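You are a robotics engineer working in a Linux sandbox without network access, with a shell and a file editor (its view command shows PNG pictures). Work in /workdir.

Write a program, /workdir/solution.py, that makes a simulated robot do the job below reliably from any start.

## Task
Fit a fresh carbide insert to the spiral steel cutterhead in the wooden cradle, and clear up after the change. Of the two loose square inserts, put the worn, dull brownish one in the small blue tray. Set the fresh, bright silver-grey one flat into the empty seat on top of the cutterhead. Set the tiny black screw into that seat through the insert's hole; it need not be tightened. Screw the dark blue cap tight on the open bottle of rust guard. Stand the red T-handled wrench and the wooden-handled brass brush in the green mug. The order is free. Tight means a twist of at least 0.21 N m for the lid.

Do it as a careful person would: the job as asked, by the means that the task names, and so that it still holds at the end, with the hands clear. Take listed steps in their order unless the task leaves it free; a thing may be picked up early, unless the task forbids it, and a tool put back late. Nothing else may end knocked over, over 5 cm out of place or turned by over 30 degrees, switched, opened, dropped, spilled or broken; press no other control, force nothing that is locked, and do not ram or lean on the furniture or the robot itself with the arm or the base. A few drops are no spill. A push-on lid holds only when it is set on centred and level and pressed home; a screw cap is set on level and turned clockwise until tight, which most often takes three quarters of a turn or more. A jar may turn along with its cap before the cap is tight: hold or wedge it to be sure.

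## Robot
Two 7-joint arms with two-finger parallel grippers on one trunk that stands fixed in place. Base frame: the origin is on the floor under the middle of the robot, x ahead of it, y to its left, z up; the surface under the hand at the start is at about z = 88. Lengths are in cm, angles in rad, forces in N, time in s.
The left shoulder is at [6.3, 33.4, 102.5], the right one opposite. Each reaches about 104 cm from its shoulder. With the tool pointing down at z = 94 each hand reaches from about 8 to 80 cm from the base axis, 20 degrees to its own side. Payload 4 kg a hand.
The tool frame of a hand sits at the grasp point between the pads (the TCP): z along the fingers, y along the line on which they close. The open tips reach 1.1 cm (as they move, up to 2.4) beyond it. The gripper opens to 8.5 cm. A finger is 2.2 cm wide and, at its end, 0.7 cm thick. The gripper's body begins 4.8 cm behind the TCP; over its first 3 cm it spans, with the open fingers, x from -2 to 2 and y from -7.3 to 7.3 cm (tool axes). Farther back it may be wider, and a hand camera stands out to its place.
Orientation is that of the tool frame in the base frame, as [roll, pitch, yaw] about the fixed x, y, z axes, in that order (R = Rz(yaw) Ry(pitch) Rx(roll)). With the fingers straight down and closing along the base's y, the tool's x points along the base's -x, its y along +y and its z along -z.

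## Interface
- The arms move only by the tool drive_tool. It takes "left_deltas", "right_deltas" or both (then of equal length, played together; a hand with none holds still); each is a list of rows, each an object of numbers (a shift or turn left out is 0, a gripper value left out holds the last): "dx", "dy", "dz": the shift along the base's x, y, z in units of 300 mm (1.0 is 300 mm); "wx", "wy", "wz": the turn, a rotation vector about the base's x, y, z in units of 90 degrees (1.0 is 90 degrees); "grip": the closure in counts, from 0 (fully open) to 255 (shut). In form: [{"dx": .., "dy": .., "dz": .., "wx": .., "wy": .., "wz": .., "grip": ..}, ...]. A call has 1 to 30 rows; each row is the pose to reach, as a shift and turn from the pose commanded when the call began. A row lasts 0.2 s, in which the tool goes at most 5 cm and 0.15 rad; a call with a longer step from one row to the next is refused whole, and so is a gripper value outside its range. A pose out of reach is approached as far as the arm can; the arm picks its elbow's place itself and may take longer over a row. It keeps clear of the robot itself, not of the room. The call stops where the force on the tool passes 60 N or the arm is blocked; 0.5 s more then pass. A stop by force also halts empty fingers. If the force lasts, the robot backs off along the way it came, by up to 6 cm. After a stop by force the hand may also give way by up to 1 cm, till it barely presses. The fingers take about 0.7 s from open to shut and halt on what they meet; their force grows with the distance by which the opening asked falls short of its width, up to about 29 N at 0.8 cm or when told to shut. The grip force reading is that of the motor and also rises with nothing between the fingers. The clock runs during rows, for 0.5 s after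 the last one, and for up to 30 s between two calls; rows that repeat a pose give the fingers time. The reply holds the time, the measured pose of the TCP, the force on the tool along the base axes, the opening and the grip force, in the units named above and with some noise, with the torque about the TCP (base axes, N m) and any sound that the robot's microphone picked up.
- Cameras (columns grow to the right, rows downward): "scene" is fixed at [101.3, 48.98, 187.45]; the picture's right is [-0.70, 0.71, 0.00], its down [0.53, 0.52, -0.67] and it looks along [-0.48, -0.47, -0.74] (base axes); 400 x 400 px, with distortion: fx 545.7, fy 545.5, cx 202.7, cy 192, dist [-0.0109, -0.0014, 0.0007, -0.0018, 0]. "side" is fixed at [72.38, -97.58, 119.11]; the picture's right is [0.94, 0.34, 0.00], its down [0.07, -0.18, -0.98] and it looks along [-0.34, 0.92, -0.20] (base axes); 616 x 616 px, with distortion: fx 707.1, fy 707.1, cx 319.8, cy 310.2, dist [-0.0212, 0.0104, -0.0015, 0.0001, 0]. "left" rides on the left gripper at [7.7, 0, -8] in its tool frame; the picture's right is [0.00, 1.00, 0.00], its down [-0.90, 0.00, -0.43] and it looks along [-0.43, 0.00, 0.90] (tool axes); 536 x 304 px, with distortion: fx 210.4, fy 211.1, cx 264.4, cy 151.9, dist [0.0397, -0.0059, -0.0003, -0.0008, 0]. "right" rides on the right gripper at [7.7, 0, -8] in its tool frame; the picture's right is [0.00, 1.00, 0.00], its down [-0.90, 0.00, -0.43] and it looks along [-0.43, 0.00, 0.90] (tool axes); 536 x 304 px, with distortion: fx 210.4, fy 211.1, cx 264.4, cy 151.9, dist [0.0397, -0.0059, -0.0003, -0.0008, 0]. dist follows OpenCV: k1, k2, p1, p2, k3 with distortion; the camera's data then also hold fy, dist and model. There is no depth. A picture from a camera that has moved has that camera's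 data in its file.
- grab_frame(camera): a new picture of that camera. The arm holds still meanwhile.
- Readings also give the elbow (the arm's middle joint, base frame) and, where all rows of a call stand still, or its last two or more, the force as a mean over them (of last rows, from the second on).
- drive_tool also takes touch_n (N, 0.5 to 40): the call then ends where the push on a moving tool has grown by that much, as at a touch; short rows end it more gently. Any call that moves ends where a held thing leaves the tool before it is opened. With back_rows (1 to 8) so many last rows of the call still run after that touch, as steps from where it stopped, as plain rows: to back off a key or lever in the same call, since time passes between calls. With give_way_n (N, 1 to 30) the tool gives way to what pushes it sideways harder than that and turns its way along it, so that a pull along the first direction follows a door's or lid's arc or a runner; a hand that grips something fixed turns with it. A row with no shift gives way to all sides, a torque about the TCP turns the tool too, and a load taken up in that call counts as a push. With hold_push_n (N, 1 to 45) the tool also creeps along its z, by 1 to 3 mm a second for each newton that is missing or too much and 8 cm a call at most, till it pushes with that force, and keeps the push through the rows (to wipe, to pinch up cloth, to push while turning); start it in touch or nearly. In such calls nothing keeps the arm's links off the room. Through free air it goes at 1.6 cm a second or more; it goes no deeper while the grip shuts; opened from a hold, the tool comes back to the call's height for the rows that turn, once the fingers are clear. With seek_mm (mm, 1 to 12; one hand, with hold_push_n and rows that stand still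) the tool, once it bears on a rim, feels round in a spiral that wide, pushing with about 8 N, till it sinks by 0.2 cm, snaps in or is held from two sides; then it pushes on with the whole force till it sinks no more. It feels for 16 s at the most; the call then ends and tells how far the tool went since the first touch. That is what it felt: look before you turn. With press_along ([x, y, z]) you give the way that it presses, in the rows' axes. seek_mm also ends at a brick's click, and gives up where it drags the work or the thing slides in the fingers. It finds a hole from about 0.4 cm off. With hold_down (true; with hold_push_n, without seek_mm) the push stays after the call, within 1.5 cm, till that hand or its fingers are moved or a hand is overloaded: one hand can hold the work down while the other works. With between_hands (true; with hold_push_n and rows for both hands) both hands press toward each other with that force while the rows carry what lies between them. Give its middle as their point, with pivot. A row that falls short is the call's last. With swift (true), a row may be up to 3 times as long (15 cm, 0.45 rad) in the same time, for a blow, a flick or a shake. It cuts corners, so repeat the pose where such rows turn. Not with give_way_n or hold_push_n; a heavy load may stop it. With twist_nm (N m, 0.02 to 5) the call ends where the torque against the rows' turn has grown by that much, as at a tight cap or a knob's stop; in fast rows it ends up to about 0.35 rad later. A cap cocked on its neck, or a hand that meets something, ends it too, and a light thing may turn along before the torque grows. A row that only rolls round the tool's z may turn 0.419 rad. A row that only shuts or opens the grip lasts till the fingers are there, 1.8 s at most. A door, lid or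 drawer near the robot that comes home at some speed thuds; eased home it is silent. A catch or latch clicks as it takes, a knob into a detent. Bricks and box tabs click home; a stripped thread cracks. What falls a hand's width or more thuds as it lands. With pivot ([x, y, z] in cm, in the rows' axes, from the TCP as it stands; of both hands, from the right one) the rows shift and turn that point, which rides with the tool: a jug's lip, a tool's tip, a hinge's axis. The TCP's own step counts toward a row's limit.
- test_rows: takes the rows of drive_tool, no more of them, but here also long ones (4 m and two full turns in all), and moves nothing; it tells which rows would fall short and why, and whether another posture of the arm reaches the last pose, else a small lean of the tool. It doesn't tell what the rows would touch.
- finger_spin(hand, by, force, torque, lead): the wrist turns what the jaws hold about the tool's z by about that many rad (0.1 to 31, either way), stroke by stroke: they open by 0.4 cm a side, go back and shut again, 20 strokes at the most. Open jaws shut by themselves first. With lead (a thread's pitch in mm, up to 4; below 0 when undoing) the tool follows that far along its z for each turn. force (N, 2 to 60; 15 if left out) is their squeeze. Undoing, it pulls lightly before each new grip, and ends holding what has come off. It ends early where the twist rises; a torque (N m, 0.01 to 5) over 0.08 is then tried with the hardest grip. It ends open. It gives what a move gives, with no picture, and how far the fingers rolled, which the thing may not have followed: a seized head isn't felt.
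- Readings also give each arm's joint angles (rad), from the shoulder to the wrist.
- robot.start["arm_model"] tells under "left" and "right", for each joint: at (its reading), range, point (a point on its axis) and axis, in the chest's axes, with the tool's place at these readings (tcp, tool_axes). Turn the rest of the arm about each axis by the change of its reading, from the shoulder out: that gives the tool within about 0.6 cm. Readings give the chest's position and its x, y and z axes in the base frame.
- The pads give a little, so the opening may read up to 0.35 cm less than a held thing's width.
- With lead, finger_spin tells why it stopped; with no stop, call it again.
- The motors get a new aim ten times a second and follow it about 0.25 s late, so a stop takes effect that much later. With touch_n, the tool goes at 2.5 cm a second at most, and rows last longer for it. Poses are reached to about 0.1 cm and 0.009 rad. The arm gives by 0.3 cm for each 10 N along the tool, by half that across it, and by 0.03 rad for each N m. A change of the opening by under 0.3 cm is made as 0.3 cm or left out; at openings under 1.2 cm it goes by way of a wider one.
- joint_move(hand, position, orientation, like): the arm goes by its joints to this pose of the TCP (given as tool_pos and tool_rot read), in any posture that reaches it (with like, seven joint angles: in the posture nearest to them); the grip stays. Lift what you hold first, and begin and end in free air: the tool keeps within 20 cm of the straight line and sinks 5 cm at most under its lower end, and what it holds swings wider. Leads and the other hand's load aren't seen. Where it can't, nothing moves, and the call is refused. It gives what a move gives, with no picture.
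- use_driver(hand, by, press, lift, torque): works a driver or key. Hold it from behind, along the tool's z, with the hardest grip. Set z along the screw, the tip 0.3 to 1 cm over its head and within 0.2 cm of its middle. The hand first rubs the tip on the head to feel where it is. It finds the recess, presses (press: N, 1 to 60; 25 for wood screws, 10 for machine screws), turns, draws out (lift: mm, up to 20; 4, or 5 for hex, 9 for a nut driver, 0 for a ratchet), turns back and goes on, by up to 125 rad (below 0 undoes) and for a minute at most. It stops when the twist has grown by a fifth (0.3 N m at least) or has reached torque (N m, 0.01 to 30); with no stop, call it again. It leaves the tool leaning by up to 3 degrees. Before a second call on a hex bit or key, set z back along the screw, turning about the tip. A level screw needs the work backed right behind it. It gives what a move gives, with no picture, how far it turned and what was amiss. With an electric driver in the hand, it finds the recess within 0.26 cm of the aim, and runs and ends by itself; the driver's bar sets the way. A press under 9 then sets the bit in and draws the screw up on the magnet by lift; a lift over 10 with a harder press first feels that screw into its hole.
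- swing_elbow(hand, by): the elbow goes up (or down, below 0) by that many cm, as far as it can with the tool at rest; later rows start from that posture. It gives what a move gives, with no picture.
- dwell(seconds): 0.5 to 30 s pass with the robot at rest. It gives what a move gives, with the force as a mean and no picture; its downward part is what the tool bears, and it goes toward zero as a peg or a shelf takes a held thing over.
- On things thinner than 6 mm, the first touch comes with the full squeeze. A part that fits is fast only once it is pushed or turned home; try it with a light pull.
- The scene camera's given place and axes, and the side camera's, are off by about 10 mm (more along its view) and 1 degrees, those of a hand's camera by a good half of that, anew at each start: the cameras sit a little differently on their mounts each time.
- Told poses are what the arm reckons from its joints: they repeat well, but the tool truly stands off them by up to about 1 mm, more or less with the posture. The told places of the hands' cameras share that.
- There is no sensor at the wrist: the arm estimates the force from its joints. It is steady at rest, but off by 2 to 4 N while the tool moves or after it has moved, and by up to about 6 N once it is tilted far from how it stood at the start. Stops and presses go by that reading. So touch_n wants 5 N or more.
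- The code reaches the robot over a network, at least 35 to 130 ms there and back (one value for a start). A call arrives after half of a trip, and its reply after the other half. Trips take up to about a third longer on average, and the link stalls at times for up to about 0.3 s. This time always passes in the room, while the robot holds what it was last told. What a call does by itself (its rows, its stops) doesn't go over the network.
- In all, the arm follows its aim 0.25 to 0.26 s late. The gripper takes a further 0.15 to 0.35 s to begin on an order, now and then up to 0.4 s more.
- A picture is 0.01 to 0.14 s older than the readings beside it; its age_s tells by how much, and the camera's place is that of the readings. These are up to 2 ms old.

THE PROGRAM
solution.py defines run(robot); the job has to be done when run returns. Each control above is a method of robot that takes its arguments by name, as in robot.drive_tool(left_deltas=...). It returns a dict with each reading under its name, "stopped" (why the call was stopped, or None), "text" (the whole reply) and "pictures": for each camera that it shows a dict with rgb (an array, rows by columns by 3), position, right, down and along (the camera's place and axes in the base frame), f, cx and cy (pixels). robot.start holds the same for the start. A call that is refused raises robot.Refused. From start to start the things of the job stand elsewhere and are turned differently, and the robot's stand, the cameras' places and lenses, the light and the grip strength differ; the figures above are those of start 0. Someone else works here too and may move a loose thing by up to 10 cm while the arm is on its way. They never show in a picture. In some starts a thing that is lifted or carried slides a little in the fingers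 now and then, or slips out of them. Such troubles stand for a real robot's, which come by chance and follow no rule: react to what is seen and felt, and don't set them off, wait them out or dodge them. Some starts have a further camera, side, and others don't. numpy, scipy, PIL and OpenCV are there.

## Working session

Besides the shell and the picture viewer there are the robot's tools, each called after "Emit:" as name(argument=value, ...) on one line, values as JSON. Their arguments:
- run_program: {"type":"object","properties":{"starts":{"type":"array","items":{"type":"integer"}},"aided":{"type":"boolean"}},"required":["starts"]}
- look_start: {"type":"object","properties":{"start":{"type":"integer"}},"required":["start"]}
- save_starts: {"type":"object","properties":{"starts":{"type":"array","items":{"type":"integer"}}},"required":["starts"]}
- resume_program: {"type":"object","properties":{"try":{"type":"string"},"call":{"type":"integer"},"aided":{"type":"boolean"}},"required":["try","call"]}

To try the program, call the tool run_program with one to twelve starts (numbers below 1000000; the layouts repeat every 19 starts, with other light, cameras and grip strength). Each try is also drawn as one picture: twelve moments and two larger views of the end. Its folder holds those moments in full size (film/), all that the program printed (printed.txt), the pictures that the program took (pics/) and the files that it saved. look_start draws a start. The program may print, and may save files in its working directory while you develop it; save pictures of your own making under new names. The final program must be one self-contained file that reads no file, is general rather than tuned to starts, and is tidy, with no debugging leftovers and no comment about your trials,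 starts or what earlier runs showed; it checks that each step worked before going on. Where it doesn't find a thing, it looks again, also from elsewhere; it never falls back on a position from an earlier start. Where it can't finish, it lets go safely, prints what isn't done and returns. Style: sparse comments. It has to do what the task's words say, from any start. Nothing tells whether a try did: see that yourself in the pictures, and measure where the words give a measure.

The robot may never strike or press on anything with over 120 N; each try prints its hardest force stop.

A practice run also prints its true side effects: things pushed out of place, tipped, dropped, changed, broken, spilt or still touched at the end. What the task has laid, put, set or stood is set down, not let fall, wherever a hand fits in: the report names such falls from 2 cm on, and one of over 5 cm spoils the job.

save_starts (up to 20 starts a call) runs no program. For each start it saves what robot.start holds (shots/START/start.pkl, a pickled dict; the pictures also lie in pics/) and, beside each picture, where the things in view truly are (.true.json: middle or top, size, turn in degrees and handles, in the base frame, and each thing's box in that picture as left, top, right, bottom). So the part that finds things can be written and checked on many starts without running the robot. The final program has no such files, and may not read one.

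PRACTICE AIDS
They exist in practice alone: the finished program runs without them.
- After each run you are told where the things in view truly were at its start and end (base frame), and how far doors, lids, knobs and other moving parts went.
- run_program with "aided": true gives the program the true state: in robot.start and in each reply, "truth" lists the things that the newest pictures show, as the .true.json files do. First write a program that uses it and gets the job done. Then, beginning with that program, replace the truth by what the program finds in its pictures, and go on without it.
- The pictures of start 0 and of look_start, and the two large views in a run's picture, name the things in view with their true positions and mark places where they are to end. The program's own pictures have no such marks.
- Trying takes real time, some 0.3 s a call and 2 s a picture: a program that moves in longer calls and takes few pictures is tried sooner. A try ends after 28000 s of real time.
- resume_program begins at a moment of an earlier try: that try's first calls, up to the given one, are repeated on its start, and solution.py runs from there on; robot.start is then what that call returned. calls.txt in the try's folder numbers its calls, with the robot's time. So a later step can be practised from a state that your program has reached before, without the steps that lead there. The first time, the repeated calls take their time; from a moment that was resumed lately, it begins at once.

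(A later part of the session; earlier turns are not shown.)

```bash
cd /workdir; ls; ls src tools; wc -l src/*; cat src/a_core.py src/b_room.py
```

```text
__pycache__
old
pics
runs
shots
solution.py
src
src_v1
start0
tab.txt
tools
view
src:
a_core.py
b_room.py
c_arm.py
d_view.py
e_sight.py
f_cell.py
g_job.py
x_dev.py
y_truth.py
z_exp.py

tools:
base.py
build.sh
c1.py
c2.py
c3.py
cal.py
cal0.pkl
cal1.pkl
cam.py
d1.py
d2.py
d3.py
dev.py
feat0.pkl
feat1.pkl
fing.py
fing0.pkl
g1.py
g2.py
g3.py
inh.py
kin.py
lg.sh
ls.py
mont.py
mounts.pkl
o1.txt
o2.txt
off.py
p1.py
s1.py
s2.py
s3.py
sh.py
sim.py
t1.py
t2.py
t3.py
t4.py
t5.py
t6.py
t7.py
tab.py
truth.py
  196 src/a_core.py
  106 src/b_room.py
  223 src/c_arm.py
  186 src/d_view.py
  140 src/e_sight.py
   82 src/f_cell.py
  372 src/g_job.py
   96 src/x_dev.py
   73 src/y_truth.py
   32 src/z_exp.py
 1506 total
"""Fit the insert and its screw, cap the bottle and put the tools away. Lengths in cm, angles in rad."""
import math
from collections import namedtuple
from contextlib import suppress
from copy import copy
from functools import cached_property
from itertools import product

import cv2
import numpy as np
from scipy.ndimage import distance_transform_edt, gaussian_filter1d, map_coordinates
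from scipy.spatial.transform import Rotation

PI = math.pi
UP = np.array([0.0, 0.0, 1.0])
DOWN = np.diag([1.0, -1.0, -1.0])
WIDE = 8.53
BENCH = 88.0
CLUTTER = BENCH + 4.2

INSERT_SIDE, INSERT_THICK = 1.5, 0.25
SCREW_WIDE, SCREW_TALL = 1.0, 0.77
SEAT_HIGH = 7.23
CAP_WIDE, CAP_TALL = 3.0, 1.6
BOTTLE_WIDE, BOTTLE_TALL = 5.8, 16.3
MUG_WIDE, MUG_TALL, MUG_FLOOR = 7.8, 9.5, 0.7
TRAY_HALF, TRAY_TALL = (4.25, 3.0), 1.6

Spot = namedtuple("Spot", "p yaw score side", defaults=(0.0, 0.0, 1))


class Trouble(Exception):
    """A step did not work out."""


def best(options):
    return max(options, key=lambda option: option[0])


def ranked(options):
    return sorted(options, key=lambda option: -option[0])


def norm(v):
    return float(np.linalg.norm(v))


def unit(v):
    return np.asarray(v, float) / max(norm(v), 1e-9)


def apart(a, b):
    return math.hypot(a[0] - b[0], a[1] - b[1])


def turn(vector):
    return cv2.Rodrigues(np.asarray(vector, float))[0]


def turn_vector(matrix):
    return Rotation.from_matrix(matrix).as_rotvec()


def heading(angle):
    return np.stack([np.cos(angle), np.sin(angle), np.zeros_like(angle)], -1)


def bearing(v):
    return math.atan2(v[1], v[0])


def wrap(angle, period=2 * PI):
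    return (angle + period / 2) % period - period / 2


def around(count):
    return np.arange(count) * 2 * PI / count


def at_height(p, z):
    return np.array([p[0], p[1], z], float)


def attitude(yaw, lean=0.0):
    """Tool pointing down with its camera toward yaw, its fingers swung that way by lean."""
    return turn(UP * yaw) @ turn([0, -lean, 0]) @ DOWN


def raised(pose, by):
    return pose[0] + UP * by, pose[1]


def backed(pose, by):
    return pose[0] - pose[1][:, 2] * by, pose[1]


def compose(a, b):
    return a[0] + a[1] @ b[0], a[1] @ b[1]


def invert(pose):
    return -pose[1].T @ pose[0], pose[1].T


def sweep(a, b, pace=4.0):
    """Poses on the straight way from a to b."""
    swing = turn_vector(b[1] @ a[1].T)
    count = max(1, math.ceil(max(norm(b[0] - a[0]) / pace, norm(swing) / 0.13)))
    return [(a[0] + (b[0] - a[0]) * f, turn(swing * f) @ a[1]) for f in np.arange(1, count + 1) / count]


class Chain:
    """Kinematics of one arm."""

    def __init__(self, start, side):
        model = start["arm_model"][side]
        axes, origin = np.array(start["chest axes"], float).T, np.array(start["chest position"], float)
        self.zero = np.array(model["at"], float)
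        self.low, self.high = np.array(model["range"], float).T
        self.points = np.array(model["point"]) @ axes.T + origin
        self.axes = np.array([unit(a) for a in np.array(model["axis"]) @ axes.T])
        self.tcp = axes @ model["tcp"] + origin
        self.tool = Rotation.from_matrix(axes @ np.array(model["tool_axes"]).T).as_matrix()
        tip, self.upright, points, upright_axes = self.forward(np.zeros(7))
        self.shoulder = np.array([*points[0, :2], points[1, 2]])
        self.upper, self.fore = points[3, 2] - points[1, 2], points[5, 2] - points[3, 2]
        self.hand = tip[2] - points[5, 2]
        self.signs = np.sign(upright_axes[:, 1] + upright_axes[:, 2])

    def forward(self, q):
        R, t = np.eye(3), np.zeros(3)
        points, axes = np.empty((7, 3)), np.empty((7, 3))
        for i in range(7):
            points[i], axes[i] = R @ self.points[i] + t, R @ self.axes[i]
            R = R @ turn(self.axes[i] * (q[i] - self.zero[i]))
            t = points[i] - R @ self.points[i]
        return R @ self.tcp + t, R @ self.tool, points, axes

    def slack(self, q):
        return float(min(np.minimum(q - self.low, self.high - q).min(), q[3] - 0.2))

    def wrist(self, pose):
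        return pose[0] - self.hand * pose[1][:, 2]

    def posture(self, pose):
        """Joint angles with the elbow up and the elbow's place, or None out of reach."""
        reach = self.wrist(pose) - self.shoulder
        bend = (reach @ reach - self.upper ** 2 - self.fore ** 2) / (2 * self.upper * self.fore)
        if abs(bend) >= 1:
            return None
        elbow, swing = math.acos(bend), bearing(reach)
        lift = math.atan2(norm(reach[:2]), reach[2]) - math.atan2(
            self.fore * math.sin(elbow), self.upper + self.fore * bend)
        W = (turn(UP * swing) @ turn([0, lift + elbow, 0])).T @ pose[1] @ self.upright.T
        roll, pitch, spin = math.atan2(W[1, 2], W[0, 2]), math.acos(np.clip(W[2, 2], -1, 1)), math.atan2(W[2, 1], -W[2, 0])
        if abs(roll) > 0.6 * PI:
            roll, pitch, spin = wrap(roll + PI), -pitch, wrap(spin + PI)
        place = self.shoulder + self.upper * (heading(swing) * math.sin(lift) + UP * math.cos(lift))
        return np.array([swing, lift, 0, elbow, roll, pitch, spin]) * self.signs, place

    def comfort(self, pose):
        found = self.posture(pose)
        return -1.0 if found is None else self.slack(found[0])

    def follow(self, q, poses):
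        """Joint angles at the end of a path, the least slack on the way and the elbow's places."""
        least, elbows = PI, []
        for p, R in poses:
            for _ in range(6):
                tip, tool, points, axes = self.forward(q)
                miss = np.r_[(p - tip) / 30, cv2.Rodrigues(R @ tool.T)[0].ravel()]
                if norm(miss) < 0.004:
                    break
                J = np.vstack([np.cross(axes, tip - points).T / 30, axes.T])
                q = q + J.T @ np.linalg.solve(J @ J.T + 1e-3 * np.eye(6), miss)
            least = min(least, self.slack(q), 0.5 - 40 * norm(miss))
            elbows.append(points[3])
            if least < -0.15:
                break
        return q, least, elbows

    def glide(self, a, b, pace):
        """Poses from a to b with all joints turning evenly, or None out of reach."""
        ends = self.posture(a), self.posture(b)
        if ends[0] is None or ends[1] is None:
            return None
        (q0, _), (q1, _) = ends
        drift = a[0] - self.forward(q0)[0], b[0] - self.forward(q1)[0]
        count = max(1, math.ceil(max(norm(b[0] - a[0]) / pace, np.abs(q1 - q0).max() / 0.13)))
        while True:
            poses = [(p + drift[0] * (1 - f) + drift[1] * f, R)
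                     for f in np.arange(1, count + 1) / count for p, R, *_ in [self.forward(q0 + (q1 - q0) * f)]]
            excess = max(max(norm(p - p0) / (1.15 * pace), norm(R - R0) / 0.2) for (p0, R0), (p, R) in zip([a] + poses, poses))
            if excess <= 1:
                return poses
            count = math.ceil(count * min(excess, 2.0))


def fingertip(width):
    """How far the tips reach beyond the TCP at this opening."""
    return math.sqrt(5.75 ** 2 - (width / 2 - 0.57) ** 2) - 3.36


def hand_balls(width):
    """The gripper as balls (x, y, z, radius) in the tool frame; the first FINGER_BALLS are its fingers."""
    h, tip = width / 2, fingertip(width)
    knuckle, joint = np.array([h + 2.55, tip - 5.1]), np.array([5.55 + 0.16 * h, -6.4 - 0.55 * h])
    finger = [(0.6, h + 0.35, tip - 0.5, 0.5), (0.6, h + 0.4, tip - 1.3, 0.5), (0.5, h + 0.6, tip - 2.2, 0.65),
              (0.55, h + 0.75, tip - 3.2, 0.8), (0.55, h + 1.3, tip - 4.2, 0.85), (1.3, h + 0.7, tip - 4.6, 0.7)]
    finger += [(0.55, *(knuckle + (joint - knuckle) * f), 0.75) for f in (0, 0.33, 0.67, 1)]
    finger += [(1.2, h / 2 + 1, -5.5, 0.85)]
    balls = [(x * sx, y * sy, z, r) for x, y, z, r in finger for sx in (1, -1) for sy in (1, -1)]
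    balls += [(0, 2.2, -7.3, 2.6), (0, -2.2, -7.3, 2.6), (0, 0, -10.5, 4.0), (7.7, 0, -10.2, 2.3), (5, 0, -11.5, 1.6),
              (-4.3, 1, -9.3, 1.8), (-4.3, -1, -9.3, 1.8), (-4.3, 0, -11, 2.2), (6.8, 2.6, -15.3, 2.5),
              (6.8, -2.6, -15.3, 2.5)] + [(0, 0, -z, 4.8) for z in (15, 19, 23, 27, 31)]
    return np.array(balls)


FINGER_BALLS = 44
NOTHING = np.zeros((0, 4))


def placed(balls, pose):
    return np.c_[balls[:, :3] @ pose[1].T + pose[0], balls[:, 3]]


def block(centre, yaw, half, top, corner=0.0, wall=None):
    """Distance to an upright prism with round corners, hollow if it has a wall."""
    axes = turn(UP * yaw)[:, :2]

    def distance(points):
        d = np.abs((points - centre) @ axes) - half + corner
        side = np.linalg.norm(np.maximum(d, 0), axis=-1) + np.minimum(d.max(-1), 0) - corner
        if wall:
            side = np.abs(side + wall / 2) - wall / 2
        over = points[..., 2] - top
        return np.hypot(np.maximum(side, 0), np.maximum(over, 0)) + np.minimum(np.maximum(side, over), 0)
    return distance


def post(centre, radius, top, wall=None):
    return block(centre, 0.0, (radius, radius), top, radius, wall)


def bar(a, b, radius):
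    def distance(points):
        f = np.clip((points - a) @ (b - a) / ((b - a) @ (b - a)), 0, 1)
        return np.linalg.norm(points - a - f[..., None] * (b - a), axis=-1) - radius
    return distance


def shapes_of(name, spot):
    p, along = spot.p, heading(spot.yaw)
    if name == "bottle":
        return [post(p, BOTTLE_WIDE / 2, BENCH + 12.5), post(p, 2.2, BENCH + 14), post(p, CAP_WIDE / 2, p[2] + 0.5)]
    if name == "mug":
        return [post(p, MUG_WIDE / 2, p[2], 0.45), block(p + along * 5.8, spot.yaw, (1.9, 0.7), p[2] - 0.8)]
    if name == "tray":
        return [block(p, spot.yaw, TRAY_HALF, p[2], 0.3, 0.4)]
    if name == "cap":
        return [post(p, CAP_WIDE / 2, p[2])]
    if name in ("worn", "fresh"):
        return [block(p, spot.yaw, (INSERT_SIDE / 2,) * 2, p[2] + 0.4)]
    if name == "screw":
        return [post(p, SCREW_WIDE / 2, p[2])]
    if name in RODS:
        return [cloud(placed(rod_balls(name, spot), rod_frame(spot)))]
    if name == "seat":
        yaw = spot.yaw + HELIX + PI / 2
        core, axis = p - UP * 2.95, heading(yaw)
        ends = [core + axis * s * 10.3 for s in (1, -1)]
        return [bar(core - axis * 7.3, core + axis * 7.3, 3.3), bar(*ends, 2.0), bar(core - axis * 13, core + axis * 13, 0.9),
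                block(p, yaw, (14, 4.2), BENCH + 1.2), *(block(end, yaw, (1.0, 4.2), BENCH + 4.6) for end in ends)]
    return []


HELIX = math.radians(18)
SYMMETRY = {"worn": PI / 2, "fresh": PI / 2, "screw": 1e-6, "cap": 1e-6, "bottle": 1e-6, "tray": PI,
            "seat": 2 * PI, "mug": 2 * PI, "wrench": 2 * PI, "brush": 2 * PI}

# A long tool's frame sits at the end that goes into the mug: x along it, z up as it lies on the bench.
Rod = namedtuple("Rod", "high balls")
RODS = {
    "wrench": Rod(0.97, np.array([(x, 0, 0, 0.3) for x in np.arange(0.3, 10, 0.8)]
                                 + [(11, y, 0, 1.0) for y in np.arange(-3.2, 3.3, 0.8)])),
    "brush": Rod(0.9, np.array([(x, 0, z, 0.55) for x in np.arange(0.5, 19.6, 1.0) for z in (-0.35, 0.35)]
                               + [(x, 1.5, z, 0.55) for x in np.arange(0.6, 7, 1.0) for z in (-0.3, 0.3)])),
}


def rod_balls(name, spot):
    return RODS[name].balls * [1, spot.side, 1, 1]


def rod_frame(spot):
    return spot.p, turn(UP * spot.yaw)


def cloud(balls):
    def distance(points):
        return (np.linalg.norm(points[..., None, :] - balls[:, :3], axis=-1) - balls[:, 3]).min(-1)
    return distance
```

```bash
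cd /workdir; cat src/c_arm.py src/d_view.py
```

```text
class Arm:
    """Motion of one arm and its gripper."""

    def __init__(self, cell, side):
        self.cell, self.side, self.sign = cell, side, 1 if side == "left" else -1
        self.chain = Chain(cell.state, side)
        self.load, self.held, self.other = NOTHING, None, None
        first = View(cell.state["pictures"][side])
        self.mount = compose(invert(self.pose), (first.position, Rotation.from_matrix(first.axes).as_matrix()))

    def read(self, name):
        return np.array(self.cell.state[f"{self.side}_{name}"], float)

    @property
    def pose(self):
        return self.read("tool_pos"), Rotation.from_euler("xyz", self.read("tool_rot")).as_matrix()

    @property
    def opening(self):
        return float(self.read("opening"))

    @property
    def squeeze(self):
        return float(self.read("finger_force"))

    def look(self):
        return View(self.cell.call("grab_frame", camera=self.side)["pictures"][self.side], self)

    def eye_pose(self, eye, R):
        """The tool pose that puts the camera at eye."""
        return np.asarray(eye, float) - R @ self.mount[0], R

    def play(self, poses, width=None, **options):
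        """Drive through poses; returns why the arm stopped, or None."""
        p0, R0 = self.pose
        for first in range(0, len(poses), 30):
            part = poses[first:first + 30]
            rows = [dict(zip(("dx", "dy", "dz", "wx", "wy", "wz"),
                             np.r_[(p - p0) / 30, turn_vector(R @ R0.T) / (PI / 2)].tolist())) for p, R in part]
            if width is not None:
                for row in rows:
                    row["grip"] = float(np.clip(255 * (1 - width / WIDE), 0, 255))
            reply = self.cell.call("drive_tool", **{f"{self.side}_deltas": rows}, **options)
            if reply["stopped"] or "out of reach" in reply["text"]:
                return reply["stopped"] or "out of reach"
            p0, R0 = part[-1]
        return None

    def grip(self, width, rows=1, **options):
        self.play([self.pose] * rows, width, **options)

    def line(self, goal, pace=4.0, **options):
        """Go straight to goal; a stop on the way is trouble."""
        for _ in range(3):
            stop = self.play(sweep(self.pose, goal, pace) + [goal], **options)
            if not stop:
                return
            if "held thing" not in stop:
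                break
            if self.held:
                self.cell.check_load(self)
        raise Trouble(f"{self.side} arm: {stop}")

    def feel(self, shift, pace=0.1, force=6.0):
        """Shift the tool until it touches; returns whether it did."""
        p, R = self.pose
        stop = self.play(sweep((p, R), (p + shift, R), pace), touch_n=force)
        if stop and "reach" in stop:
            raise Trouble(f"{self.side} arm: {stop}")
        return bool(stop)

    def settle(self, goal, within=0.06):
        """Come to goal closely; very short moves are not made, so each correction goes by way of a hop."""
        self.line(goal, 1.0)
        for _ in range(4):
            if apart(self.pose[0], goal[0]) < within and abs(self.pose[0][2] - goal[0][2]) < 2 * within:
                break
            self.play([raised(goal, 0.3)] * 2 + [goal] * 2)

    def balls(self, poses, elbows, width, load):
        """For each pose, the balls of the hand, the forearm and the load."""
        hand = hand_balls(width)
        shares = np.array([0.2, 0.4, 0.6, 0.8, 1.0])[:, None]
        return np.array([np.vstack([
            placed(hand, pose), np.c_[self.chain.wrist(pose) * (1 - shares) + elbow * shares, np.full(5, 5.0)],
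            placed(load, pose)]) for pose, elbow in zip(poses, elbows)])

    def body(self, laden=True):
        elbow, shares = self.read("elbow"), np.linspace(0, 0.8, 5)[:, None]
        upper = np.c_[self.chain.shoulder * (1 - shares) + elbow * shares, np.full(5, 6.0)]
        balls = self.balls([self.pose], [elbow], self.opening, self.load if laden else NOTHING)[0]
        return np.vstack([balls[:FINGER_BALLS:2] + [0, 0, 0, 0.5], balls[FINGER_BALLS:], upper])

    def room(self, poses, elbows, width, load, skip=(), company=True):
        """For each pose, the least distance to the things on the bench and to the other arm."""
        balls = self.balls(poses, elbows, width, load)
        gaps = self.cell.distance(balls[..., :3], skip) - balls[..., 3]
        bulk = slice(FINGER_BALLS, balls.shape[1] - len(load))
        gaps[:, bulk] = np.minimum(gaps[:, bulk], 3 * (balls[:, bulk, 2] - balls[:, bulk, 3] - CLUTTER + 1.0))
        if company:
            gaps = np.minimum(gaps, cloud(self.other.body())(balls[..., :3]) - balls[..., 3] - 1.0)
        return gaps.min(1)

    def ease(self, poses, width, load=NOTHING, skip=(), want=1.5, company=False):
        """How well the arm can stand at these poses: 1 with room to spare, below 0 if it cannot."""
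        found = [self.chain.posture(pose) for pose in poses]
        if any(posture is None for posture in found):
            return -9.0
        slack = min(self.chain.slack(q) for q, _ in found)
        if slack < 0.05:
            return slack - 5.0
        room = self.room(poses, [elbow for _, elbow in found], width, load, skip, company).min()
        return min((slack - 0.05) / 0.4, room / want, 1.0) + 0.05 * min(slack, 1.0)

    def lifted(self, pose, z):
        """The pose at least as high as z, drawn toward the shoulder as far as the reach asks."""
        p, R = at_height(pose[0], max(z, pose[0][2])), pose[1]
        inward = unit(at_height(self.chain.shoulder - self.chain.wrist(pose), 0))
        limit = min(self.chain.upper + self.chain.fore - 2.5, max(norm(self.chain.wrist(pose) - self.chain.shoulder), 68))
        for _ in range(40):
            if norm(self.chain.wrist((p, R)) - self.chain.shoulder) <= limit + 0.01 or p[2] == pose[0][2]:
                break
            p = p + inward
        return p, R

    def route(self, q, start, goal, pace, skip):
        """The lowest path with room to spare, else the best one; returns its merit, poses and last joint angles."""
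        choice = (-99.0, [], q)
        hand = np.vstack([hand_balls(self.opening)[:FINGER_BALLS], self.load])
        ends = [self.room([pose], [self.chain.shoulder + UP * 40], self.opening, self.load, skip)[0] for pose in (start, goal)]
        for z in (BENCH + 8, BENCH + 14, BENCH + 18, BENCH + 23, BENCH + 29, BENCH + 36, BENCH + 43):
            top, over = self.lifted(start, z), self.lifted(goal, z)
            rise = [pose for a, b in self.stairs(start, top) for pose in sweep(a, b, 0.7 * pace)]
            fall = [pose for b, a in self.stairs(goal, over)[::-1] for pose in sweep(a, b, 0.7 * pace)]
            across = self.chain.glide(top, over, pace) or sweep(top, over, pace)
            path = rise + across + fall
            end, slack, elbows = self.chain.follow(q, path)
            if len(elbows) < len(path):
                continue
            wanted = np.r_[np.full(len(rise), min(0.8, ends[0] - 0.4)), np.full(len(across), 2.5),
                           np.full(len(fall), min(0.8, ends[1] - 0.4))]
            for pose, end_room in zip((start, goal), ends):
                gone = np.array([norm(p - pose[0]) + 8 * norm(R - pose[1]) for p, R in path])
                wanted = np.minimum(wanted, min(1.0, end_room - 0.4) + 0.15 * gone)
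            spare = (self.room(path, elbows, self.opening, self.load, skip) - wanted).min()
            lowest = min((lambda b: (b[:, 2] - b[:, 3]).min())(placed(hand, pose)) for pose in across)
            merit = min(spare, 20 * (slack - 0.03), lowest - CLUTTER - 0.3)
            if merit > choice[0]:
                choice = merit, path, end
            if merit >= 0:
                break
        return choice

    @staticmethod
    def stairs(low, high):
        """Legs from a pose to its lifted one, straight up at first."""
        climb = high[0][2] - low[0][2]
        if climb < 0.01:
            return []
        if apart(low[0], high[0]) < 0.01 or climb < 3:
            return [(low, high)]
        return [(low, raised(low, 2.5)), (raised(low, 2.5), high)]

    def leap(self, pose):
        """Go by the joints into the tidy posture; returns whether the robot agreed."""
        found = self.chain.posture(pose)
        try:
            return found is not None and not self.cell.call(
                "joint_move", hand=self.side, position=pose[0].tolist(), like=found[0].tolist(),
                orientation=Rotation.from_matrix(pose[1]).as_euler("xyz").tolist())["stopped"]
        except self.cell.robot.Refused:
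            return False

    def tidy(self, q, pose):
        found = self.chain.posture(pose)
        return found is not None and abs(q[2]) < 0.8 and abs(q[6] - found[0][6]) < 1.6

    def reset(self, pace=4.0):
        """Rise to free air and take the tidy posture there."""
        home = at_height(self.chain.shoulder + heading(self.sign * 0.2) * 38, BENCH + 36), attitude(self.sign * 0.2)
        top = self.lifted(self.pose, BENCH + 34)
        self.play([pose for a, b in self.stairs(self.pose, top) for pose in sweep(a, b, pace)] or [top])
        if not self.leap(home):
            self.play(self.route(self.read("joint angles"), self.pose, home, pace, ())[1] or [self.pose])
            self.leap(home)

    def can_go(self, goal):
        return self.route(self.read("joint angles"), self.pose, goal, 4.0, ())[0] > -0.3

    def go(self, goal, pace=4.0, skip=()):
        """Travel to goal clear of everything known."""
        fresh = False
        for _ in range(5):
            merit, path, q = self.route(self.read("joint angles"), self.pose, goal, pace, skip)
            untidy = not self.held and not self.other.held and not self.tidy(q, goal)
            if (merit < -0.3 or untidy) and not fresh:
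                self.reset(pace)
                fresh = True
                continue
            if merit < -1.0:
                break
            stop = self.play(path + [goal])
            if not stop:
                if norm(self.pose[0] - goal[0]) > 0.3:
                    self.line(goal)
                return
            if "held thing" in stop:
                if self.held:
                    self.cell.check_load(self)
            elif fresh or "reach" not in stop:
                raise Trouble(f"{self.side} arm: {stop}")
        raise Trouble(f"the {self.side} arm finds no way there")

    def make_way(self):
        if not self.held:
            self.park()

    def park(self):
        goal = at_height(self.chain.shoulder + heading(self.sign * 0.8) * 34, BENCH + 34), attitude(self.sign * 0.8)
        if norm(self.pose[0] - goal[0]) > 2:
            self.go(goal)


def ramp(values, low, high):
    return np.clip((values - low) / (high - low), 0, 1)


def sample(image, pixels):
    pixels = np.clip(pixels, -50, 2000).astype(np.float32)
    return cv2.remap(image, pixels[..., 0], pixels[..., 1], cv2.INTER_LINEAR)


def disc(radius, z=0.0):
    return heading(around(28)) * radius + UP * z


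def drum(radius, low, high):
    return np.vstack([disc(radius, low), disc(radius, high)])


def brick(xs, ys, zs, corner=0.0):
    inner = np.array(list(product((xs[0] + corner, xs[1] - corner), (ys[0] + corner, ys[1] - corner), zs)))
    return (inner[:, None] + heading(around(12 if corner else 1)) * corner).reshape(-1, 3)


def moved(corners, pose):
    return corners @ pose[1].T + pose[0]


def shells(balls):
    spikes = np.array([unit(spike) for spike in product((-1, 0, 1), repeat=3)])
    return [ball[:3] + spikes * (1.1 * ball[3] + 0.05) for ball in balls]


def hand_screens(width, pose):
    """Convex bodies that cover the gripper closely."""
    h, tip = width / 2, fingertip(width)
    pads = [brick((-1.15, 1.15), (h - 0.04, h + 0.75), (tip - 3.9, tip - 0.1)),
            brick((-0.9, 0.9), (h + 0.6, h + 1.4), (tip - 3.9, tip - 0.9))]
    return ([moved(pad * [1, side, 1], pose) for pad in pads for side in (1, -1)]
            + shells(placed(hand_balls(width)[12:FINGER_BALLS + 2], pose)))


class View:
    """A hand camera's picture with the camera's pose and what the robot itself hides in it."""

    def __init__(self, picture, arm):
        self.rgb = np.ascontiguousarray(picture["rgb"])
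        self.focal = np.array([picture["f"], picture.get("fy", picture["f"])], float)
        self.middle = np.array([picture["cx"], picture["cy"]], float)
        self.dist = np.array(picture.get("dist", np.zeros(5)), float)
        self.tool, self.opening = arm.pose, arm.opening
        self.screens = hand_screens(arm.opening, arm.pose) + shells(arm.other.body(laden=False))
        self.adopt(arm.mount, arm.wood)

    def adopt(self, mount, wood):
        (self.position, self.axes), self.wood = compose(self.tool, mount), wood

    def without(self, bodies):
        """The same view with these convex bodies screened off too."""
        view = copy(self)
        view.paints, view.screens = self.paints, self.screens + bodies
        vars(view).pop("free", None)
        return view

    def shades(self):
        """Light, warmth (red over blue) and greenness, on a log scale."""
        mix = np.array([[1 / 3, 1, -0.5], [1 / 3, 0, 1], [1 / 3, -1, -0.5]], np.float32)
        return np.log(cv2.GaussianBlur(self.rgb.astype(np.float32), (0, 0), 0.6) + 8) @ mix

    @cached_property
    def paints(self):
        """How much each pixel is of each colour, judged against the bench's wood."""
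        light, warm, green = (self.shades() - self.wood).transpose(2, 0, 1)
        woody = ramp(np.abs(warm), 0.2, 0.1) * ramp(np.abs(green), 0.08, 0.04)
        light = light - np.median(np.r_[light[(woody > 0.9) & (light > -0.7)], np.zeros(500, np.float32)])
        return {
            "dark": -light, "light": light, "tone": np.dstack([-light, -warm]),
            "edgy": ramp(np.hypot(*np.gradient(light)) + 2 * np.hypot(*np.gradient(warm)), 0.03, 0.1),
            "wood": woody * ramp(light, -0.9, -0.6),
            "black": ramp(light, -0.35, -0.9) * ramp(warm, 0.2, 0.05),
            "navy": ramp(green, -0.055, -0.1) * ramp(warm, -0.1, -0.3) * ramp(light, -0.15, -0.4),
            "blue": ramp(warm, -0.45, -0.75) * ramp(green, -0.11, -0.06),
            "green": ramp(green, 0.12, 0.4) * ramp(warm, 0.25, 0.1),
            "red": ramp(green, -0.12, -0.4) * ramp(warm, 0.2, 0.6),
            "tan": ramp(warm, 0.08, 0.3) * ramp(green, -0.1, -0.01),
            "steel": ramp(warm, -0.1, -0.22) * ramp(warm, -0.5, -0.4) * ramp(np.abs(green + 0.03), 0.09, 0.05)}

    @cached_property
    def free(self):
        mask = np.ones(self.rgb.shape[:2], np.float32)
        for corners in self.screens:
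            rays = corners - self.position
            if (rays @ self.axes[:, 2] > 0.25 * np.linalg.norm(rays, axis=1)).all():
                cv2.fillConvexPoly(mask, cv2.convexHull(np.round(self.project(corners)).astype(np.int32)), 0)
        return mask

    def distort(self, x, y):
        k1, k2, p1, p2, k3 = self.dist
        r2 = np.minimum(x * x + y * y, 3.0)
        gain = 1 + r2 * (k1 + r2 * (k2 + r2 * k3))
        return (x * gain + 2 * p1 * x * y + p2 * (r2 + 2 * x * x),
                y * gain + 2 * p2 * x * y + p1 * (r2 + 2 * y * y))

    def project(self, points):
        c = (np.asarray(points, float) - self.position) @ self.axes
        depth = np.maximum(c[..., 2], 1e-2)
        return np.stack(self.distort(c[..., 0] / depth, c[..., 1] / depth), -1) * self.focal + self.middle

    def rays(self, pixels):
        goal = (np.asarray(pixels, float) - self.middle) / self.focal
        xy = goal
        for _ in range(6):
            xy = xy + goal - np.stack(self.distort(xy[..., 0], xy[..., 1]), -1)
        return np.concatenate([xy, np.ones_like(xy[..., :1])], -1) @ self.axes.T

    def hit(self, pixels, z):
        rays = self.rays(pixels)
        return self.position + rays * ((z - self.position[2]) / np.minimum(rays[..., 2:], -1e-3))

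    def outline(self, corners):
        """Points round a convex body as seen from here, or along a single edge, and their outward normals."""
        pixels = self.project(corners)
        ring = [0, 1]
        if len(corners) > 2:
            ring = cv2.convexHull(np.clip(pixels, -3000, 3000).astype(np.float32), returnPoints=False)[:, 0]
            ring = np.r_[ring, ring[0]]
        way = np.r_[0, np.cumsum(np.linalg.norm(np.diff(pixels[ring], axis=0), axis=1))]
        count = int(np.clip(way[-1] / 2, 5, 200))
        at = (np.arange(count) + 0.5) * way[-1] / count
        points, ahead = (np.stack([np.interp(at + more, way, axis) for axis in corners[ring].T], -1) for more in (0, 0.2))
        along = self.project(ahead) - self.project(points)
        return points, along[:, ::-1] * [1, -1] / np.maximum(np.linalg.norm(along, axis=1, keepdims=True), 1e-9)

    def edges(self, paint, pixels, normals, reach):
        """How far along each normal the paint falls off most steeply, and by how much; nan where it is hidden."""
        steps = np.arange(-reach - 2, reach + 2.1, 0.25)
        across = pixels[:, None] + normals[:, None] * steps[:, None]
        fall = -8 * gaussian_filter1d(sample(self.paints[paint], across), 2.5, axis=1, order=1)
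        if fall.ndim > 2:
            fall = np.linalg.norm(fall * [1, 2], axis=2)
        seen = sample(self.free, across) > 0.99
        usable = (seen[:, :-16] & seen[:, 8:-8] & seen[:, 16:]) * fall[:, 8:-8]
        peak = (usable * (1 - 0.4 * (steps[8:-8] / reach) ** 2)).argmax(1)
        rows = np.arange(len(peak))
        before, top, after = (fall[rows, peak + k] for k in (7, 8, 9))
        offsets = steps[peak + 8] + np.clip((before - after) / np.minimum(before - 2 * top + after, -1e-6), -2, 2) / 8
        return offsets, np.where(seen[:, len(steps) // 2], usable[rows, peak], np.nan)


def snap(views, parts, frame, slack, reaches):
    """Move a frame within slack (three shifts, three turns) till its parts' outlines lie on the edges seen.

    Returns the frame and the share of the outline in sight that found its edge.
    """
    slack, gone, share = np.array(slack, float), np.zeros(6), 0.0
    for reach in reaches:
        found = []
        for view, (paint, corners) in product(views, parts):
            points, normals = view.outline(moved(corners, frame))
            pixels = view.project(points)
            moves = [axis for axis in frame[1].T] + [np.cross(axis, points - frame[0]) for axis in frame[1].T]
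            rates = [((view.project(points + 1e-3 * move) - pixels) * normals).sum(1) * 1e3 for move in moves]
            found.append(np.c_[(*rates, *view.edges(paint, pixels, normals, reach))])
        found = np.vstack(found)
        found = found[np.isfinite(found[:, 7])]
        if len(found) < 8:
            return frame, 0.0
        rates, offsets, trust = found[:, :6] * slack, found[:, 6], ramp(found[:, 7], 0.04, 0.25)
        step = np.zeros(6)
        for scale in (1.0, 0.5, 0.3, 0.2, 0.2, 0.2):
            weighted = rates.T * trust / (1 + ((offsets - rates @ step) / (scale * (reach + 1))) ** 2)
            step = np.linalg.solve(weighted @ rates + 4 * np.eye(6), weighted @ offsets - 4 * gone)
        gone += step
        frame = compose(frame, (step[:3] * slack[:3], turn(step[3:] * slack[3:])))
        share = float(np.mean((found[:, 7] > 0.08) & (np.abs(offsets - rates @ step) < 1.5)))
    return frame, share


def finger_edges(width):
    """Edges of the fingertips in the tool frame, their dark side to the right: those against the bench come first."""
    h, tip = width / 2, fingertip(width) + 0.035
    edges = np.array([[(-1.1, h, tip - 3.3), (-1.1, h, tip - 0.9)], [(-0.4, h, tip), (0.4, h, tip)],
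                      [(1.015, h + 0.15, tip - 0.22), (1.015, h + 0.6, tip - 0.22)],
                      [(1.1, h + 0.13, tip - 0.8), (1.1, h + 0.13, tip - 3.5)],
                      [(1.1, h + 0.64, tip - 3.5), (1.1, h + 0.64, tip - 1.5)]])
    return [each for edge in edges for each in (edge, edge[::-1] * [1, -1, 1])]
```

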